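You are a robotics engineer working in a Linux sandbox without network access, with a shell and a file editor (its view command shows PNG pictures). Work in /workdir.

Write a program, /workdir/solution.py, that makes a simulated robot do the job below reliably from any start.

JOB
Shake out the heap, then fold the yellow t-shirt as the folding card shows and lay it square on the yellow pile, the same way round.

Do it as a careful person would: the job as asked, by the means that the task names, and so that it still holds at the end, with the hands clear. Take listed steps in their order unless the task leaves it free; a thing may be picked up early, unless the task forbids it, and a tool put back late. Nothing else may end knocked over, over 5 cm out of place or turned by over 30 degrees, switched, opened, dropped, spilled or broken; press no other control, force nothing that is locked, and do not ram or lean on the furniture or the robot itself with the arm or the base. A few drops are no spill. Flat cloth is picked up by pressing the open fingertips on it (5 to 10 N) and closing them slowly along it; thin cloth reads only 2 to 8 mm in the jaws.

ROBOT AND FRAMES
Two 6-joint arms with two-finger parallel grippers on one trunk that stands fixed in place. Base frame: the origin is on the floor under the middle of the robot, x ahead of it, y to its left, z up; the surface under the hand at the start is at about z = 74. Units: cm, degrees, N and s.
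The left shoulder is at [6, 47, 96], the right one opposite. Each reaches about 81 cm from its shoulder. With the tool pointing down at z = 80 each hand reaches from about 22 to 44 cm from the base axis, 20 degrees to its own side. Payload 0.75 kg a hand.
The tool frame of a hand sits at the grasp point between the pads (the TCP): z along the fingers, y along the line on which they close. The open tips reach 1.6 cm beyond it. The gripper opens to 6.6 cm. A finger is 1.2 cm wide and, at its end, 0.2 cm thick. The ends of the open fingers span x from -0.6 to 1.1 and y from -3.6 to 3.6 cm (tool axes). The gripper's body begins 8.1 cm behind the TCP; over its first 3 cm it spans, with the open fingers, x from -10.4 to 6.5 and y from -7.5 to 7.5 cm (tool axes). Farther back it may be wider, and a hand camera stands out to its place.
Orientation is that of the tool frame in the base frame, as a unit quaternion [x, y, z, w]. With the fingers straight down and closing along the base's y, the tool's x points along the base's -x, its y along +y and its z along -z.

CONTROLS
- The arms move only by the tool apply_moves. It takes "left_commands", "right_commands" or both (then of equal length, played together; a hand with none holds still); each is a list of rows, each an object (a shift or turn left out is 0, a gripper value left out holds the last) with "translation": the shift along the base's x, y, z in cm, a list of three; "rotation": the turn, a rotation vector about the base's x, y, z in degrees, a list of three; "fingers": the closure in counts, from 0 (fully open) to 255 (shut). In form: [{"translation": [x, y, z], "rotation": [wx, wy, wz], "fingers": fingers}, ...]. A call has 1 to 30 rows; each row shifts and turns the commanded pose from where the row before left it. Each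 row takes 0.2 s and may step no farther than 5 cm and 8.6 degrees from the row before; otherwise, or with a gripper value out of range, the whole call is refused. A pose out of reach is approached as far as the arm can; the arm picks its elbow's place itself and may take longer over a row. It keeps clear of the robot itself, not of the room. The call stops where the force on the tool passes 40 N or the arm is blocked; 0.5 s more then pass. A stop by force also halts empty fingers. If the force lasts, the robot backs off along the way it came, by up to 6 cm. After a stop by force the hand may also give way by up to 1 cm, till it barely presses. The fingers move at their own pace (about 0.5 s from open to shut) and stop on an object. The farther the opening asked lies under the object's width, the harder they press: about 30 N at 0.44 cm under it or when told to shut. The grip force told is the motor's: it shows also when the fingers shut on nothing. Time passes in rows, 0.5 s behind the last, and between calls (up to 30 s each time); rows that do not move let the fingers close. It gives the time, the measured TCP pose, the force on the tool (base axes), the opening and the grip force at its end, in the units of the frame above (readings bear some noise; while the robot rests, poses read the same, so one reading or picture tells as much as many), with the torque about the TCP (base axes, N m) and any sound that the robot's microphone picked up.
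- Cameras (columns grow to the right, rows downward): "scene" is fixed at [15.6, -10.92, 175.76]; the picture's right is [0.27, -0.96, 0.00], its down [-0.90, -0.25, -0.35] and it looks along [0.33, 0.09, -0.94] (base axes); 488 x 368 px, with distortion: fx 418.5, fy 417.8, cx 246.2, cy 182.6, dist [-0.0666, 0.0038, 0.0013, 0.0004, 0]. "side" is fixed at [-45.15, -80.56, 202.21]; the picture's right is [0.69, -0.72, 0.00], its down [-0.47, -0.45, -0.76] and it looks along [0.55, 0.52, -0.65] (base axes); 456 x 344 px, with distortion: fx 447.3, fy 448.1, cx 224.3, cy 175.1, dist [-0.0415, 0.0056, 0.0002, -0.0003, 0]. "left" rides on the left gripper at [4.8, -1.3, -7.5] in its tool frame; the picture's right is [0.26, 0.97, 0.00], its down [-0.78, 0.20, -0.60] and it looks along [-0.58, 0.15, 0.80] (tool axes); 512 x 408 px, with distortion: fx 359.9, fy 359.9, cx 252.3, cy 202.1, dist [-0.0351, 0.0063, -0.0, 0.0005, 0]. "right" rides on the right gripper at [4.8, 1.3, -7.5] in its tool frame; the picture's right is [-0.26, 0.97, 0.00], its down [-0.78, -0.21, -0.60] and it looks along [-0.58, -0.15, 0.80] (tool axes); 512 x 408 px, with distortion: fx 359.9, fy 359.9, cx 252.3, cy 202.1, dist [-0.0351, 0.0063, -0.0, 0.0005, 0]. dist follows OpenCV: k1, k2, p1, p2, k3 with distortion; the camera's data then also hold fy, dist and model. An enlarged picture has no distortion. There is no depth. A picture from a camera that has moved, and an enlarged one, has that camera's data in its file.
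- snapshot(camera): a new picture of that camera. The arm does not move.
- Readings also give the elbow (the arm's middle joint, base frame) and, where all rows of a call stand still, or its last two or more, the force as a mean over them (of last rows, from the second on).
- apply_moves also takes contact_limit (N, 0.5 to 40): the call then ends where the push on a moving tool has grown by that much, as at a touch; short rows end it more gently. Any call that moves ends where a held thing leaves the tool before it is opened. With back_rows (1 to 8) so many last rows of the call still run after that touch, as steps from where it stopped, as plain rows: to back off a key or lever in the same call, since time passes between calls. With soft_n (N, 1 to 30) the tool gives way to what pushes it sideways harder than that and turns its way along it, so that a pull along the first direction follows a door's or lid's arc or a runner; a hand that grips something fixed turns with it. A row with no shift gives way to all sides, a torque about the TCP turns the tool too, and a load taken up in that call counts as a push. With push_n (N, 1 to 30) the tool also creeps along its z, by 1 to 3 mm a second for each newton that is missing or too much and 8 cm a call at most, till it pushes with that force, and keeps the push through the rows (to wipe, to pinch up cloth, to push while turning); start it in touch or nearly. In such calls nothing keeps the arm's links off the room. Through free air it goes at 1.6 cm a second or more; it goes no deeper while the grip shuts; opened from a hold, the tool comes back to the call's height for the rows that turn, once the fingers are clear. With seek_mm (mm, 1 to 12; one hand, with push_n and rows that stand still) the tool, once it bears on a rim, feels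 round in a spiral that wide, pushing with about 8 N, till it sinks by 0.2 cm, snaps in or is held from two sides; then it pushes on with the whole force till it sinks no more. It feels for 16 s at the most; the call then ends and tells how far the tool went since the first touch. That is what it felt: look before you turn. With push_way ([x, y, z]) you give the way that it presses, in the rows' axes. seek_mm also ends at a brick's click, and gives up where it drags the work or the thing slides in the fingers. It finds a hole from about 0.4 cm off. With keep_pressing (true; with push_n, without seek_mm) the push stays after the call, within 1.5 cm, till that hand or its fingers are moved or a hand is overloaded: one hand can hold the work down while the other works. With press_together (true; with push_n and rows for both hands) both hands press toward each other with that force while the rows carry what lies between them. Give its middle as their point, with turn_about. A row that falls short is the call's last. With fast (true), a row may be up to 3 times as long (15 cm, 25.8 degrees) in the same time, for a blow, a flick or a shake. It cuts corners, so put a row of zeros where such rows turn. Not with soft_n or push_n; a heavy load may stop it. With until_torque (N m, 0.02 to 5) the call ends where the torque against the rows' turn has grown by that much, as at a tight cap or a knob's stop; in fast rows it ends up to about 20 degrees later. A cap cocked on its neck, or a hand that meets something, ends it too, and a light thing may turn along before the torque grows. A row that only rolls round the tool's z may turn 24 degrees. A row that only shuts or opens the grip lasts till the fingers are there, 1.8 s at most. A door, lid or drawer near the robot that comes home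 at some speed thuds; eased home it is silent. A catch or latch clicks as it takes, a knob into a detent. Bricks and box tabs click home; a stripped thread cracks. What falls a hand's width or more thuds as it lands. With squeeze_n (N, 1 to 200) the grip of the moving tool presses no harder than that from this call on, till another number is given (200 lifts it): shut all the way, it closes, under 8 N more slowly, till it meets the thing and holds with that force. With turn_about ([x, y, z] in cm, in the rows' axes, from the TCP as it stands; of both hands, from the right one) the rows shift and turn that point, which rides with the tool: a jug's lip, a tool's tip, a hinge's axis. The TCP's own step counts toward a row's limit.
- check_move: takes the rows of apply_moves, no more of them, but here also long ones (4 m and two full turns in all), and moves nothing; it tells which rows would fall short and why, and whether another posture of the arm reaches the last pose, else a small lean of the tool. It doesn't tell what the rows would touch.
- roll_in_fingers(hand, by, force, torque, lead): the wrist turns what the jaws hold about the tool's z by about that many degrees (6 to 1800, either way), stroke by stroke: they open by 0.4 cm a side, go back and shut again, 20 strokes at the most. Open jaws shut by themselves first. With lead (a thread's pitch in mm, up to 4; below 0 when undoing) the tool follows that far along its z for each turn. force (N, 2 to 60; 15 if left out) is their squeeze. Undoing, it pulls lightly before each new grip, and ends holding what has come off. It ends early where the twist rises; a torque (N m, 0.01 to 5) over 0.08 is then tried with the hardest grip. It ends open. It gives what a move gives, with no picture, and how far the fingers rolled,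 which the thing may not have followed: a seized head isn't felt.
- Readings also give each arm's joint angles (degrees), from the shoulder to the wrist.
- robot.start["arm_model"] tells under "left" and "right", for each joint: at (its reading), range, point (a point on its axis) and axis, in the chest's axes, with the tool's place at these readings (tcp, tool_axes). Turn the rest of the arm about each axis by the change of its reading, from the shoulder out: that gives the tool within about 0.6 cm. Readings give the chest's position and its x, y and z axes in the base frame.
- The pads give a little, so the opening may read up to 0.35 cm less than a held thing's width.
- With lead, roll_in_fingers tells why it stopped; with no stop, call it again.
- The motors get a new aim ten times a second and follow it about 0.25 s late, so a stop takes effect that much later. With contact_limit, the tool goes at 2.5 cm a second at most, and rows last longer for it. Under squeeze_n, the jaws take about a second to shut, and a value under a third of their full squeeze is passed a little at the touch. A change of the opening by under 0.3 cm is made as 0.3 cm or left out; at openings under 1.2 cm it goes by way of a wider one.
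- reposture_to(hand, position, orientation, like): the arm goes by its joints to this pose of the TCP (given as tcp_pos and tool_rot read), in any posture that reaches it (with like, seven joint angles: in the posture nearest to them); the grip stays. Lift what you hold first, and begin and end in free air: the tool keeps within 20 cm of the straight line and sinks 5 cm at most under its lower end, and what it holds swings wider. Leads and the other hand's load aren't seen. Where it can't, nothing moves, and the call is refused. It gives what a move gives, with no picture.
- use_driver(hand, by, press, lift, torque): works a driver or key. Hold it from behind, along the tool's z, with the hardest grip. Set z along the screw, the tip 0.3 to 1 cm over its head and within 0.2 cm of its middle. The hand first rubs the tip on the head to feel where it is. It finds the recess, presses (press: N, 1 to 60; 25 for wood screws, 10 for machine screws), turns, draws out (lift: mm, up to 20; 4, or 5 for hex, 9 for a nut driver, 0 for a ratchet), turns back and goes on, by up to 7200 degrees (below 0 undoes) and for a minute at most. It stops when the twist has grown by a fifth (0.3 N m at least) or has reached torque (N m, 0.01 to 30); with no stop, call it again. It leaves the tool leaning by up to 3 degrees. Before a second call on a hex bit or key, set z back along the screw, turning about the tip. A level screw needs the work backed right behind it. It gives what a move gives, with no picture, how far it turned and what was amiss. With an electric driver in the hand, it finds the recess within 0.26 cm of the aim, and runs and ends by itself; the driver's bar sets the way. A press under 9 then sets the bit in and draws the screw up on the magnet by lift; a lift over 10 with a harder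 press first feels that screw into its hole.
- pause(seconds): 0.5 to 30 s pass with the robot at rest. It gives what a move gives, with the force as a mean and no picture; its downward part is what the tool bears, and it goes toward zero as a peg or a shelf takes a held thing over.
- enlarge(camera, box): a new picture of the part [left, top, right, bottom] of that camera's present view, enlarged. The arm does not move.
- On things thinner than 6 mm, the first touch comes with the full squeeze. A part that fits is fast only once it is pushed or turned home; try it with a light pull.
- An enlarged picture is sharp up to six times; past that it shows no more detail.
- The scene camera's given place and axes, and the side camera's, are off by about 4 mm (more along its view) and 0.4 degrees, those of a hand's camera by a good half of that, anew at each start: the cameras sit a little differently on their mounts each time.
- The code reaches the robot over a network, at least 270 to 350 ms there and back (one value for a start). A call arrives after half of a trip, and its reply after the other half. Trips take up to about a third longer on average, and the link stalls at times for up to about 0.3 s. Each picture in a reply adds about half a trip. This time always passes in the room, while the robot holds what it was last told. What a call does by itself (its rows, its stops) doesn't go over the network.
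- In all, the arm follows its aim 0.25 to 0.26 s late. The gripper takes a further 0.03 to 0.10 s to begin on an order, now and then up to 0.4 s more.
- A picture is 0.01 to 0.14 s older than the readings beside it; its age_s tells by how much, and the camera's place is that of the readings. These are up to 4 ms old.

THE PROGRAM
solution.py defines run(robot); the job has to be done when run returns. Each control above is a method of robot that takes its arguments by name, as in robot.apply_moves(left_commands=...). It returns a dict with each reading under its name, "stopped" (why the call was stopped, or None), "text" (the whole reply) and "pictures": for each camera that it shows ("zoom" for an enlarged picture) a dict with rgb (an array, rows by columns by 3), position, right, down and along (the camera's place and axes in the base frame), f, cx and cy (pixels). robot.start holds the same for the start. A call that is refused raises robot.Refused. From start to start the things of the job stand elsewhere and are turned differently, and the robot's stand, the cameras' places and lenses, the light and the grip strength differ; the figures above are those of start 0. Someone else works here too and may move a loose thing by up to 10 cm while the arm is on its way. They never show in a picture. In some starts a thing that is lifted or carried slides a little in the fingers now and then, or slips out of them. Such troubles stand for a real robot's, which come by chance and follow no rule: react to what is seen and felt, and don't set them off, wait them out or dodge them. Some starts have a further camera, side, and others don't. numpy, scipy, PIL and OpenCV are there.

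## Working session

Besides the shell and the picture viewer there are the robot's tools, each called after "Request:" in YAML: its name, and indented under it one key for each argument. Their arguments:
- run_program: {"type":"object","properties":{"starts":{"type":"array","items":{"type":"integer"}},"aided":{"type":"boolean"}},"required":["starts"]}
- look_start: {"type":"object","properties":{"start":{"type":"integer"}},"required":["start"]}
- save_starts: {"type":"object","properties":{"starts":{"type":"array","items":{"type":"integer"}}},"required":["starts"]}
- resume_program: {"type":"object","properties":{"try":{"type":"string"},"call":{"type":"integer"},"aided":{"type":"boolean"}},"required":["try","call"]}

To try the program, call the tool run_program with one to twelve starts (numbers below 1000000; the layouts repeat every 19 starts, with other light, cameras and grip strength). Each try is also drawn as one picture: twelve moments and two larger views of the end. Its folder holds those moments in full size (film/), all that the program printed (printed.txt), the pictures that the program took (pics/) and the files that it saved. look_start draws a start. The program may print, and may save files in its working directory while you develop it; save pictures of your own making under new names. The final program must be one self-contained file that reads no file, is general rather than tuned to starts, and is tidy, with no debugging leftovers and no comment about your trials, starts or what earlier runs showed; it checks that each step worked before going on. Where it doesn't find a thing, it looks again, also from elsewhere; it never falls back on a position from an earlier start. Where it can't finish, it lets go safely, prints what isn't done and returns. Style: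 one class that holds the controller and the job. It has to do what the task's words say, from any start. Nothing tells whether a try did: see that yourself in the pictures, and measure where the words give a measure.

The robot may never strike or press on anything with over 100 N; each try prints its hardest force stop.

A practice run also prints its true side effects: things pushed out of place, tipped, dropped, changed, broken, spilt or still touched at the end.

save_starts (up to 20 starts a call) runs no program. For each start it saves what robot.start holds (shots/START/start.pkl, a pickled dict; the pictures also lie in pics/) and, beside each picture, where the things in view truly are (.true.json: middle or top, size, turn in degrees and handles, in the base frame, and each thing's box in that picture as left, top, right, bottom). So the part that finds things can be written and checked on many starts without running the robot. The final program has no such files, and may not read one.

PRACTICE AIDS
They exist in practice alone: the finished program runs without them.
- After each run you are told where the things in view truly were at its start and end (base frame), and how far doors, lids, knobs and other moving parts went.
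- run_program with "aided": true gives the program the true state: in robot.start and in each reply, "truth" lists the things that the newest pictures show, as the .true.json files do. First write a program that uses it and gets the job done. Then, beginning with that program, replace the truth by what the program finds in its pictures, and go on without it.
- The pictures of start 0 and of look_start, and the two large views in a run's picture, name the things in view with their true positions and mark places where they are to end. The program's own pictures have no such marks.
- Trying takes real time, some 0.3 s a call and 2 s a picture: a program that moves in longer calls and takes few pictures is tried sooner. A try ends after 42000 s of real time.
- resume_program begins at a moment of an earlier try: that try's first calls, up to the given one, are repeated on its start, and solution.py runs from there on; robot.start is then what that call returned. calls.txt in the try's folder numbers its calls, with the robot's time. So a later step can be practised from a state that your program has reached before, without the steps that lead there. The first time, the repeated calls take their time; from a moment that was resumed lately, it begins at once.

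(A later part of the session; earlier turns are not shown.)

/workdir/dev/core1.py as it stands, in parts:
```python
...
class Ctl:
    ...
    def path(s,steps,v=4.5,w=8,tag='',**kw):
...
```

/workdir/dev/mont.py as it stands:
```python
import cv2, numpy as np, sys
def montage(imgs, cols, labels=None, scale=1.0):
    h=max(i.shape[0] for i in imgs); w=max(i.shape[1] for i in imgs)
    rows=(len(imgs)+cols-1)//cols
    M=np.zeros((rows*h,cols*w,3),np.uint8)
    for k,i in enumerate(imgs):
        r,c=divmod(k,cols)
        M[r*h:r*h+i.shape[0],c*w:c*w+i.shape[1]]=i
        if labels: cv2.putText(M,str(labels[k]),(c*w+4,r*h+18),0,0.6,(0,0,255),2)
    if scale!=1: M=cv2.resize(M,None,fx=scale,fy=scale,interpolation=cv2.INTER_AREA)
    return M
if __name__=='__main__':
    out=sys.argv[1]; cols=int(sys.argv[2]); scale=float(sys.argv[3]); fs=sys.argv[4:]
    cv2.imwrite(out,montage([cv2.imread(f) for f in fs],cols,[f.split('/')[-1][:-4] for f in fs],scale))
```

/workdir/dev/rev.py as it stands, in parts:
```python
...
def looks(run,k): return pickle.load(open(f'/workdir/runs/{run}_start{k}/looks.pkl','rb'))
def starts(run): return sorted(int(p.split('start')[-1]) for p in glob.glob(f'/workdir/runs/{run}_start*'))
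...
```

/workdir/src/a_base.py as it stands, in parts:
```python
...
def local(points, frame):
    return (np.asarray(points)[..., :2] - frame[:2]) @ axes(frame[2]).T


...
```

View /workdir/tmp/a.png

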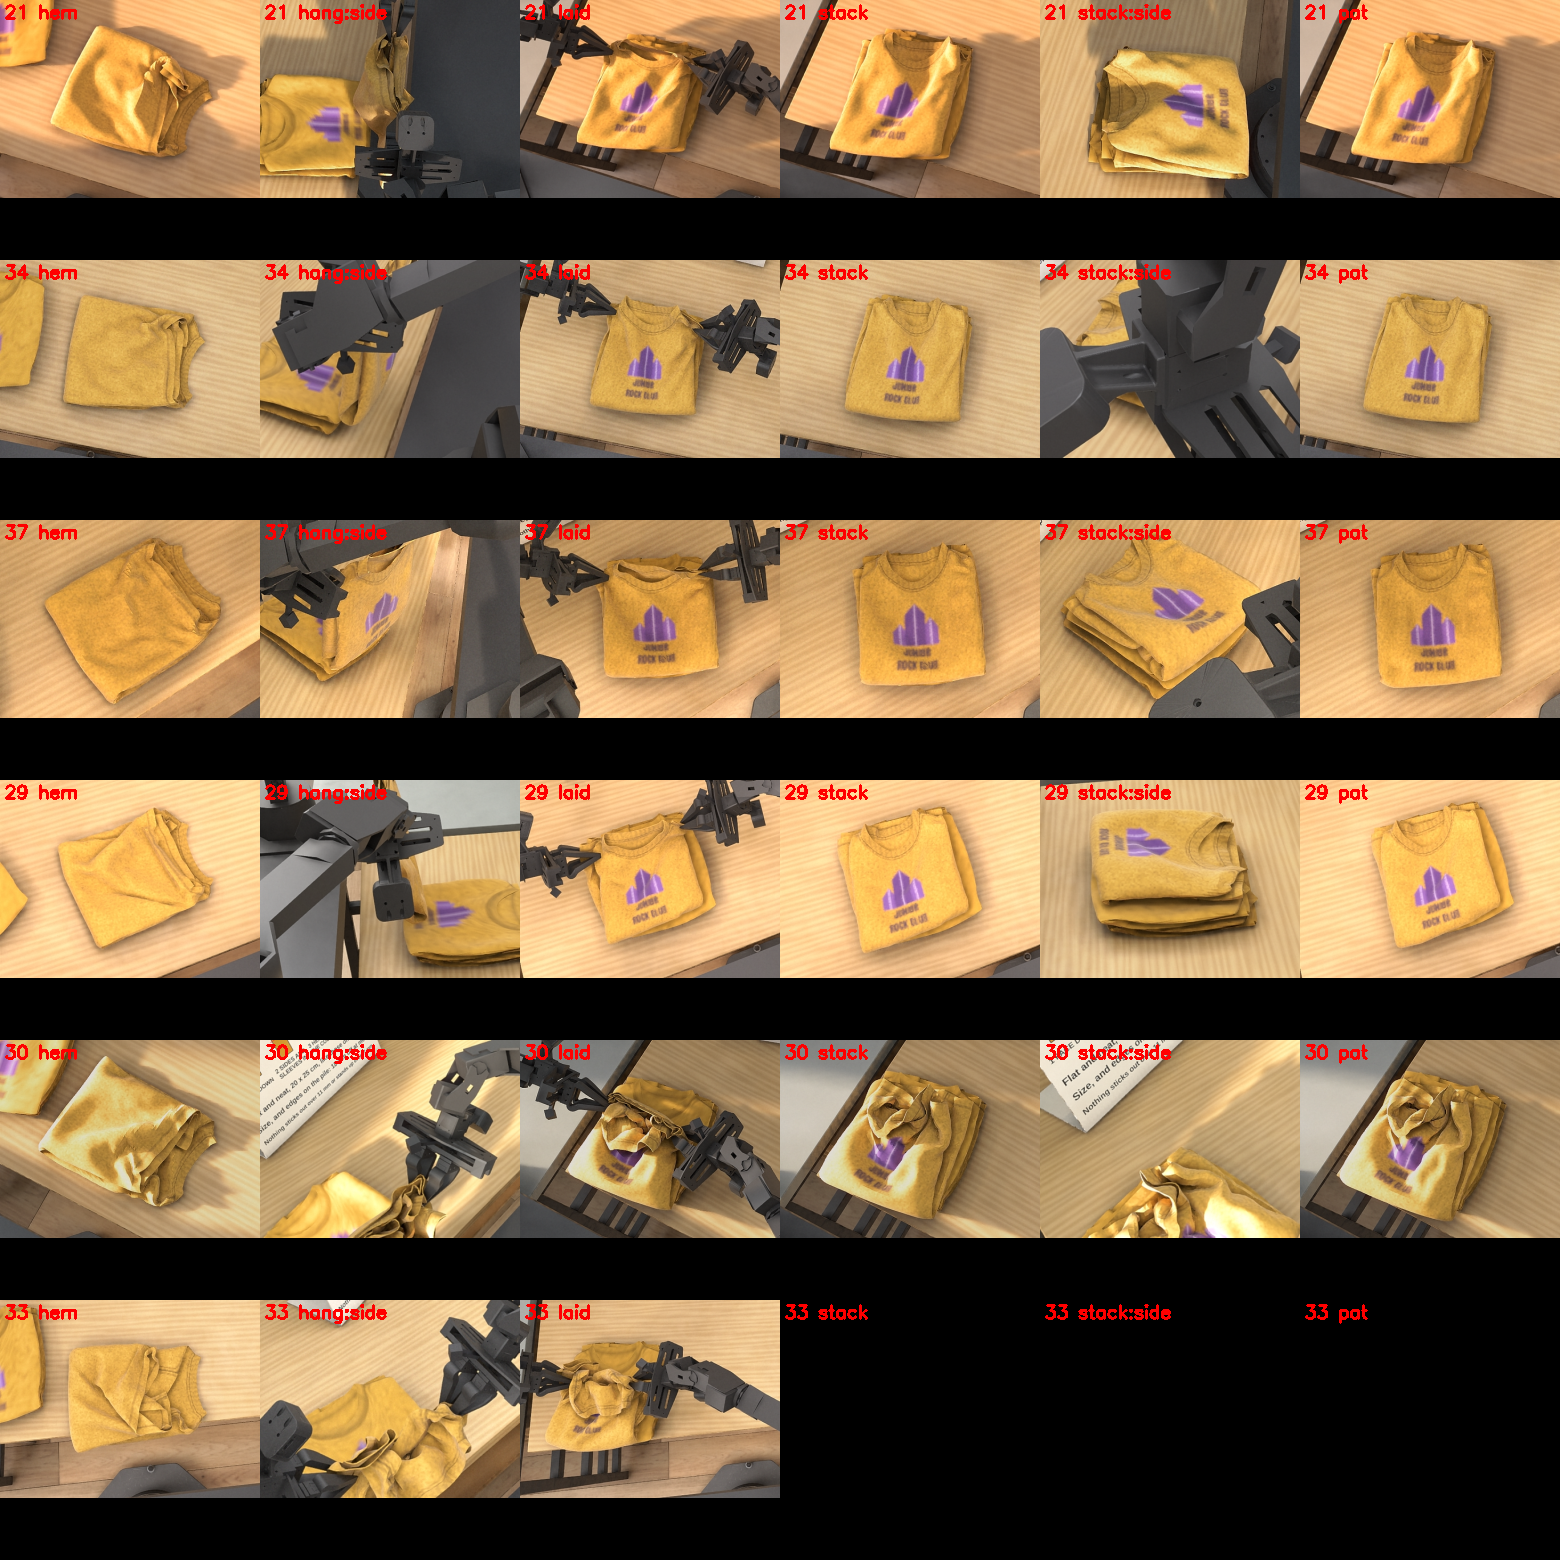

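```bash
cd /workdir; cat > tmp/sq.py <<'E'
import sys; sys.path.insert(0,'/workdir/dev')
from rev import *
run=sys.argv[1]
for k in [int(a) for a in sys.argv[2:]] or starts(run):
    Ls=looks(run,k); P=None
    for L in Ls:
        f=[t for t in L['truth'] or [] if t['name']=='folded yellow t-shirt' and t['centre'][2]>76]
        onp=L['T'] and L['T']['centre'][2]>78.5 and not L['held']
        if f and not onp: P=f[0]; est=L['pile']
        if onp and P and re.search('stack|start',L['name']):
            fr=np.r_[P['centre'][:2],P.get('yaw',P.get('turn',P.get('turn_deg',0)))+90]; T=L['T']
            c=local(T['corners'],fr); c=c[np.argsort(np.arctan2(c[:,1],c[:,0]))]
            print(k,L['name'],'est',np.round(np.r_[local(est,fr),est[2]-fr[2]],1),'now',np.round(np.r_[local(L['pile'],fr),L['pile'][2]-fr[2]],1),'corners',np.round(c,1).tolist(),'centre',np.round(local(T['centre'],fr),1),'neck',np.round(local(T['neck'],fr),1),'top',T['top_z'],T['centre'][2])
            break
    if k==21: print(P)
E
python tmp/sq.py 041
```

```text
21 v15_stack est [-0.1  0.9 -3.5] now [  2.3 -13.8 -15.5] corners [[-9.1, -8.4], [-4.8, -27.0], [15.3, -25.8], [11.9, -5.0]] centre [  3.2 -16.8] neck [-0.1 -5.2] top 82.2 79.6
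{'name': 'folded yellow t-shirt', 'centre': [51.1, 27.2, 77.1], 'size': [21.5, 24.4, 2.1], 'yaw': -73.0, 'tilt': 0, 'foot_top_z': [76.1, 78.1]}
29 v16_stack est [-0.1  0.5 -2. ] now [ -3.8  -7.7 -30. ] corners [[-17.8, -3.8], [-7.9, -21.3], [10.1, -13.9], [0.3, 6.2]] centre [-2.9 -8.9] neck [-8.4  0.3] top 82.2 79.6
30 v23_stack est [-1.2 -0.7 -6. ] now [-1.1 -6.4 -6. ] corners [[-8.9, -18.7], [11.8, -16.6], [7.3, 2.9], [-9.0, 2.7]] centre [ 0.3 -8.6] neck [-0.7 -2.8] top 84.7 79.8
33 v25_start est [ 0.4  0.2 -4. ] now [ -0.9  -4.1 -15. ] corners [[-4.8, -17.1], [12.8, -12.4], [5.6, 5.0], [-12.0, 0.1]] centre [ 0.6 -6.8] neck [ -3.7 -10. ] top 86.0 80.3
34 v15_stack est [ 0.2  0.2 -3.5] now [-5.  -0.1 -5.5] corners [[-15.5, -11.8], [6.1, -11.4], [4.2, 10.2], [-15.1, 10.0]] centre [-5.1 -1.6] neck [-5.3  9.7] top 81.7 79.4
37 v23_stack est [-0.9  0.3 -3.5] now [-8.6 -0.7 -6.5] corners [[-17.1, -12.6], [2.9, -10.5], [2.3, 8.3], [-17.8, 10.1]] centre [-8.  -2.2] neck [-9.1  9.5] top 83.1 79.7
```

```bash
cd /workdir; for k in 29 33 25 24; do echo "## $k"; grep -B7 -m1 -E 'did not get where' runs/041_start$k/log.txt | cut -c1-260 | sed 's/left joints allow.*//'; done; echo; echo "## 29 tail"; grep -A14 -m1 'AGAIN a hand' runs/041_start29/log.txt | cut -c1-200; echo '## 26'; awk '/== fetch_pile/{f=1} /give_up/{f=0} f' runs/041_start26/log.txt | grep -E 'look|push \[' | sed -E 's/T \[\[.*top//' | cut -c1-200;  echo '## 23'; awk '/== fetch_pile/{f=1} /give_up/{f=0} f' runs/041_start23/log.txt | grep -E 'look|push \[|ends' | sed -E 's/T \[\[.*top//' | cut -c1-200
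```

```text
## 29
     l [20.3, 62.2, 103.9, -0.4, 0.1, 46.5] err [0.3, 0.2, -0.1] F [1.0, 0.1, -1.3] w 6.61 q [-47, -30, 0, 119, -2, 90, 0]
  look v22_return_pile 171 T [[57.4, 25.0, 78.9], [58.1, 15.2, 79.4], [47.0, 25.7, 78.9], [47.2, 20.9, 79.5]] neck [57.2, 22.7, 79.0] open 0.26 top 82.0 pile [48.0, 23.4, -8.0]
  push [82.0, 8.0, 16.0, 0.0] left [50.7, 10.4, 75.1, -0.0, -0.0, -98.0]
[172] return_pile 12r wall 3718 t 359.9  
     l [52.0, 11.4, 77.6, 0.3, -1.3, -98.6] err [1.3, 0.9, 1.5] F [-3.8, 4.6, 16.4] w 6.61 q [39, 57, 0, 49, -1, 71, -60]
[173] return_pile 11r wall 3768 t 363.0  
     l [54.1, 15.5, 77.4, 1.6, -4.4, -84.7] err [-0.2, -3.7, 3.8] F [-10.0, 0.2, 29.2] w 6.61 q [34, 52, 0, 59, 2, 64, -52]
!! EXPECT a hand did not get where it was sent
## 33
[152] stack 5r wall 3596 t 331.1  
     l [42.9, 29.2, 81.8, -6.7, -55.0, -46.3] err [-1.0, -0.6, -0.7] F [-3.5, -6.4, 2.2] w 0.74 q [1, 32, 0, 110, 62, 66, -88]
     r [41.3, 16.9, 82.1, 5.9, 52.2, -103.5] err [-1.4, 0.3, -1.3] F [-1.1, 2.4, -0.2] w 0.65 q [55, 61, 0, 47, 46, 32, 127]
  at laid {'left': [6.3, 1.0, 81.8], 'right': [-6.1, 0.9, 82.1]} [0.74, 0.65]
[155] stack 6r wall 3766 t 339.7  left hand out of reach, approached as far as the arm can: row 1 (row 1: the arm can't take that pose from this posture; short by 0.0 cm and 4.0 degrees) | 
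     l [42.4, 28.2, 81.8, -8.4, -54.8, -48.0] err [-2.0, -6.0, -7.9] F [-0.1, 0.4, 0.2] w 3.22 q [3, 33, 0, 110, 62, 66, -88]
     r [42.6, 16.3, 82.1, 6.9, 52.4, -105.0] err [0.4, 4.0, -8.6] F [-0.9, -0.6, 0.6] w 3.25 q [53, 62, 0, 47, 47, 32, 127]
!! EXPECT a hand did not get where it was sent
## 25
  sleeve None 0.06
  sleeve None 0.06
  pinch {'right': [42.4, 1.6, 74.0, -0.4, 12.0, 91.8]} [3.5]
[106] start 12r wall 2773 t 226.4  right joints allow a turn about the tool's z of: [220.0, -120.0]
     r [42.3, 2.9, 80.2, -0.6, 15.8, 91.2] err [-0.1, 1.4, 4.1] F [-4.8, -6.2, 24.9] w 3.47 q [49, 57, 0, 46, 13, 65, -46]
[107] start 6r push wall 2810 t 228.8  right joints allow a turn about the tool's z of: [220.0, -120.0]
     r [41.9, 1.3, 78.6, -1.9, 14.0, 91.7] err [-0.6, 1.1, 6.2] F [1.4, 3.0, 11.5] w 0.0 q [49, 56, 0, 51, 13, 64, -48]
!! EXPECT a hand did not get where it was sent
## 24
     r [19.5, -65.8, 104.2, 0.9, 0.7, -53.6] err [-0.5, 0.2, 0.2] F [-0.8, 1.0, -1.2] w 3.26 q [-54, -26, 0, 116, 1, 90, 0]
  look v31_hang_and_drape 263 T [[52.4, -21.5, 74.6], [49.5, 12.2, 74.2], [32.0, 15.9, 78.4], [32.3, -31.1, 74.1]] neck [33.1, -6.6, 74.7] open 0.52 top 80.0 pile [44.9, 42.0, -2.0]
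  sleeve None 0.08
  sleeve None 0.08
  pinch {'right': [46.8, 10.6, 74.0, 19.6, 37.2, 62.2]} [3.5]
[264] start 12r wall 6168 t 645.2  right joints allow a turn about the tool's z of: [200.0, -150.0]
     r [46.9, 12.0, 81.6, 20.6, 42.4, 59.8] err [0.1, 1.3, 5.5] F [-6.7, -6.9, 25.1] w 3.54 q [52, 60, 0, 50, 21, 25, -23]
!! EXPECT a hand did not get where it was sent

## 29 tail
!! AGAIN a hand did not get where it was sent
== give_up_grip call 173 wall 3768 t 363.0
[174] give_up_grip 6r wall 3822 t 366.2 stopped in row 5 (left hand): the held thing left the tool; the commanded pose is now the measured one 
     l [54.3, 19.9, 78.1, -1.6, 0.2, -82.5] err [0.4, 4.0, -8.8] F [-1.1, 1.2, 0.0] w 3.1 q [30, 51, 0, 60, -1, 69, -52]
     r [19.5, -66.9, 109.9, 0.1, -0.1, -53.7] err [-0.5, -1.1, -3.6] F [0.4, -0.4, 1.5] w 3.19 q [-58, -22, 0, 102, 2, 98, -4]
!! EXPECT a move was stopped (stopped in row 5 (left hand): the held thing left the tool; the commanded pose is now the measured one)
!! FAILED a move was stopped (stopped in row 5 (left hand): the held thing left the tool; the commanded pose is now the measured one)
== end call 174 wall 3822 t 366.2
## 26
  push [257.0, 15.5, 0.0, 24.0] left [55.5, 52.2, 75.1, -2.7, -11.7, 77.0]
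  look v15_fetch_pile 129  79.9 pile [48.6, 26.1, -21.0]
  push [159.0, 6.5, 4.0, 24.0] left [62.7, 22.1, 75.1, 11.2, -4.3, -21.0]
  look v16_fetch_pile 133  79.9 pile [41.6, 29.9, -25.0]
## 23
  push [271.5, 11.0, 0.0, 24.0] left [37.0, 48.9, 75.1, 0.3, -12.0, 91.5]
  look v15_fetch_pile 125  79.3 pile [37.2, 26.7, -8.5]
  ends [-8.9, 19.7] sides [-9.5, 10.3]
```

```bash
cd /workdir; cat > tmp/t1.py <<'E'
import sys; sys.path.insert(0,'/workdir/dev')
from rev import *
for k in (21,34,37,29):
  for L in looks('041',k)[-9:]:
    print(k,L['name'],[(t['name'][:6],t['centre'],t.get('yaw')) for t in L['truth'] if 'yellow' in t['name']],np.round(L['pile'],1))
E
python tmp/t1.py
```

```text
21 v10_fold_far_side [('yellow', [36.8, -20.0, 74.9], None), ('folded', [51.1, 27.2, 77.1], -73.0), ('folded', [52.0, 28.5, 75.0], -75.0)] [51.9 27.4 13.5]
21 v11_fold_far_side [('yellow', [36.5, -19.9, 74.8], None)] [51.9 27.4 13.5]
21 v12_fold_hem [('yellow', [42.1, 5.2, 79.3], None), ('folded', [51.1, 27.2, 77.1], -73.0), ('folded', [52.0, 28.5, 75.0], -75.0)] [51.9 27.4 13.5]
21 v13_fold_hem [('yellow', [42.0, -1.2, 75.4], None)] [51.9 27.4 13.5]
21 v14_fetch_pile [('yellow', [42.0, -1.2, 75.4], None)] [36.8 24.6  5. ]
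21 v15_stack [('yellow', [34.1, 25.3, 79.6], None)] [37.3 25.3  1.5]
21 v16_start [('yellow', [34.0, 25.3, 79.6], None)] [37.2 25.3  2. ]
21 v17_return_pile [('yellow', [49.4, 26.7, 79.5], None)] [52.5 27.5 14. ]
21 v18_start [('yellow', [49.4, 26.7, 79.5], None)] [52.5 27.5 14. ]
34 v10_fold_far_side [('yellow', [38.2, -16.9, 75.0], None), ('folded', [38.7, 27.8, 77.1], -84.0), ('folded', [40.0, 28.6, 75.0], -87.0)] [38.9 28.   2. ]
34 v11_fold_far_side [('yellow', [38.1, -16.9, 74.8], None)] [38.9 28.   2.5]
34 v12_fold_hem [('yellow', [37.8, 7.7, 78.1], None), ('folded', [38.7, 27.8, 77.1], -84.0), ('folded', [40.0, 28.6, 75.0], -87.0)] [38.9 28.   2.5]
34 v13_fold_hem [('yellow', [38.3, 0.2, 75.4], None)] [38.9 28.   2.5]
34 v14_fetch_pile [('yellow', [38.3, 0.2, 75.4], None)] [39.2 23.  -3.5]
34 v15_stack [('yellow', [37.6, 22.6, 79.4], None)] [39.1 22.8  0.5]
34 v16_start [('yellow', [37.6, 22.6, 79.4], None)] [39.1 22.8 -0.5]
34 v17_return_pile [('yellow', [36.6, 27.4, 79.4], None)] [38.1 27.6  6. ]
34 v18_start [('yellow', [36.6, 27.4, 79.4], None)] [38.1 27.7  6.5]
37 v18_fold_far_side [('yellow', [38.7, -11.6, 75.0], None), ('folded', [47.5, 33.4, 77.1], -112.0), ('folded', [48.5, 33.7, 75.0], -115.0)] [ 47.4  32.4 -25.5]
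37 v19_fold_far_side [('yellow', [38.3, -11.6, 74.8], None)] [ 47.4  32.4 -25.5]
37 v20_fold_hem [('yellow', [38.3, 7.2, 78.4], None), ('folded', [47.5, 33.4, 77.1], -112.0), ('folded', [48.5, 33.7, 75.0], -115.0)] [ 47.4  32.4 -25.5]
37 v21_fold_hem [('yellow', [38.5, 0.0, 75.4], None)] [ 47.4  32.4 -25.5]
37 v22_fetch_pile [('yellow', [38.5, 0.0, 75.4], None)] [ 43.9  25.8 -29. ]
37 v23_stack [('yellow', [42.5, 26.8, 79.7], None)] [ 43.6  25.6 -28.5]
37 v24_start [('yellow', [42.4, 26.9, 79.5], None)] [ 43.5  25.9 -27.5]
37 v25_return_pile [('yellow', [45.3, 33.8, 79.5], None)] [ 46.4  32.8 -25.5]
37 v26_start [('yellow', [45.3, 33.8, 79.5], None)] [ 46.4  32.9 -25.5]
29 v14_fetch_pile [('yellow', [37.6, -0.8, 75.4], None)] [49.4 21.  -2.5]
29 v15_fetch_pile [('yellow', [37.6, -0.8, 75.4], None)] [40.8 21.6 -1.5]
29 v16_stack [('yellow', [39.1, 24.4, 79.6], None)] [40.5 24.1 -6. ]
29 v17_start [('yellow', [39.0, 24.5, 79.5], None)] [40.3 24.4 -5.5]
29 v18_return_pile [('yellow', [46.7, 23.7, 79.5], None)] [48.  23.4 -8.5]
29 v19_return_pile [('yellow', [46.7, 23.7, 79.5], None)] [48.  23.4 -8.5]
29 v20_return_pile [('yellow', [46.6, 23.7, 79.5], None)] [48.  23.4 -8.5]
29 v21_return_pile [('yellow', [46.6, 23.7, 79.5], None)] [48.  23.4 -8.5]
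29 v22_return_pile [('yellow', [46.6, 23.7, 79.5], None)] [48.  23.4 -8. ]
```

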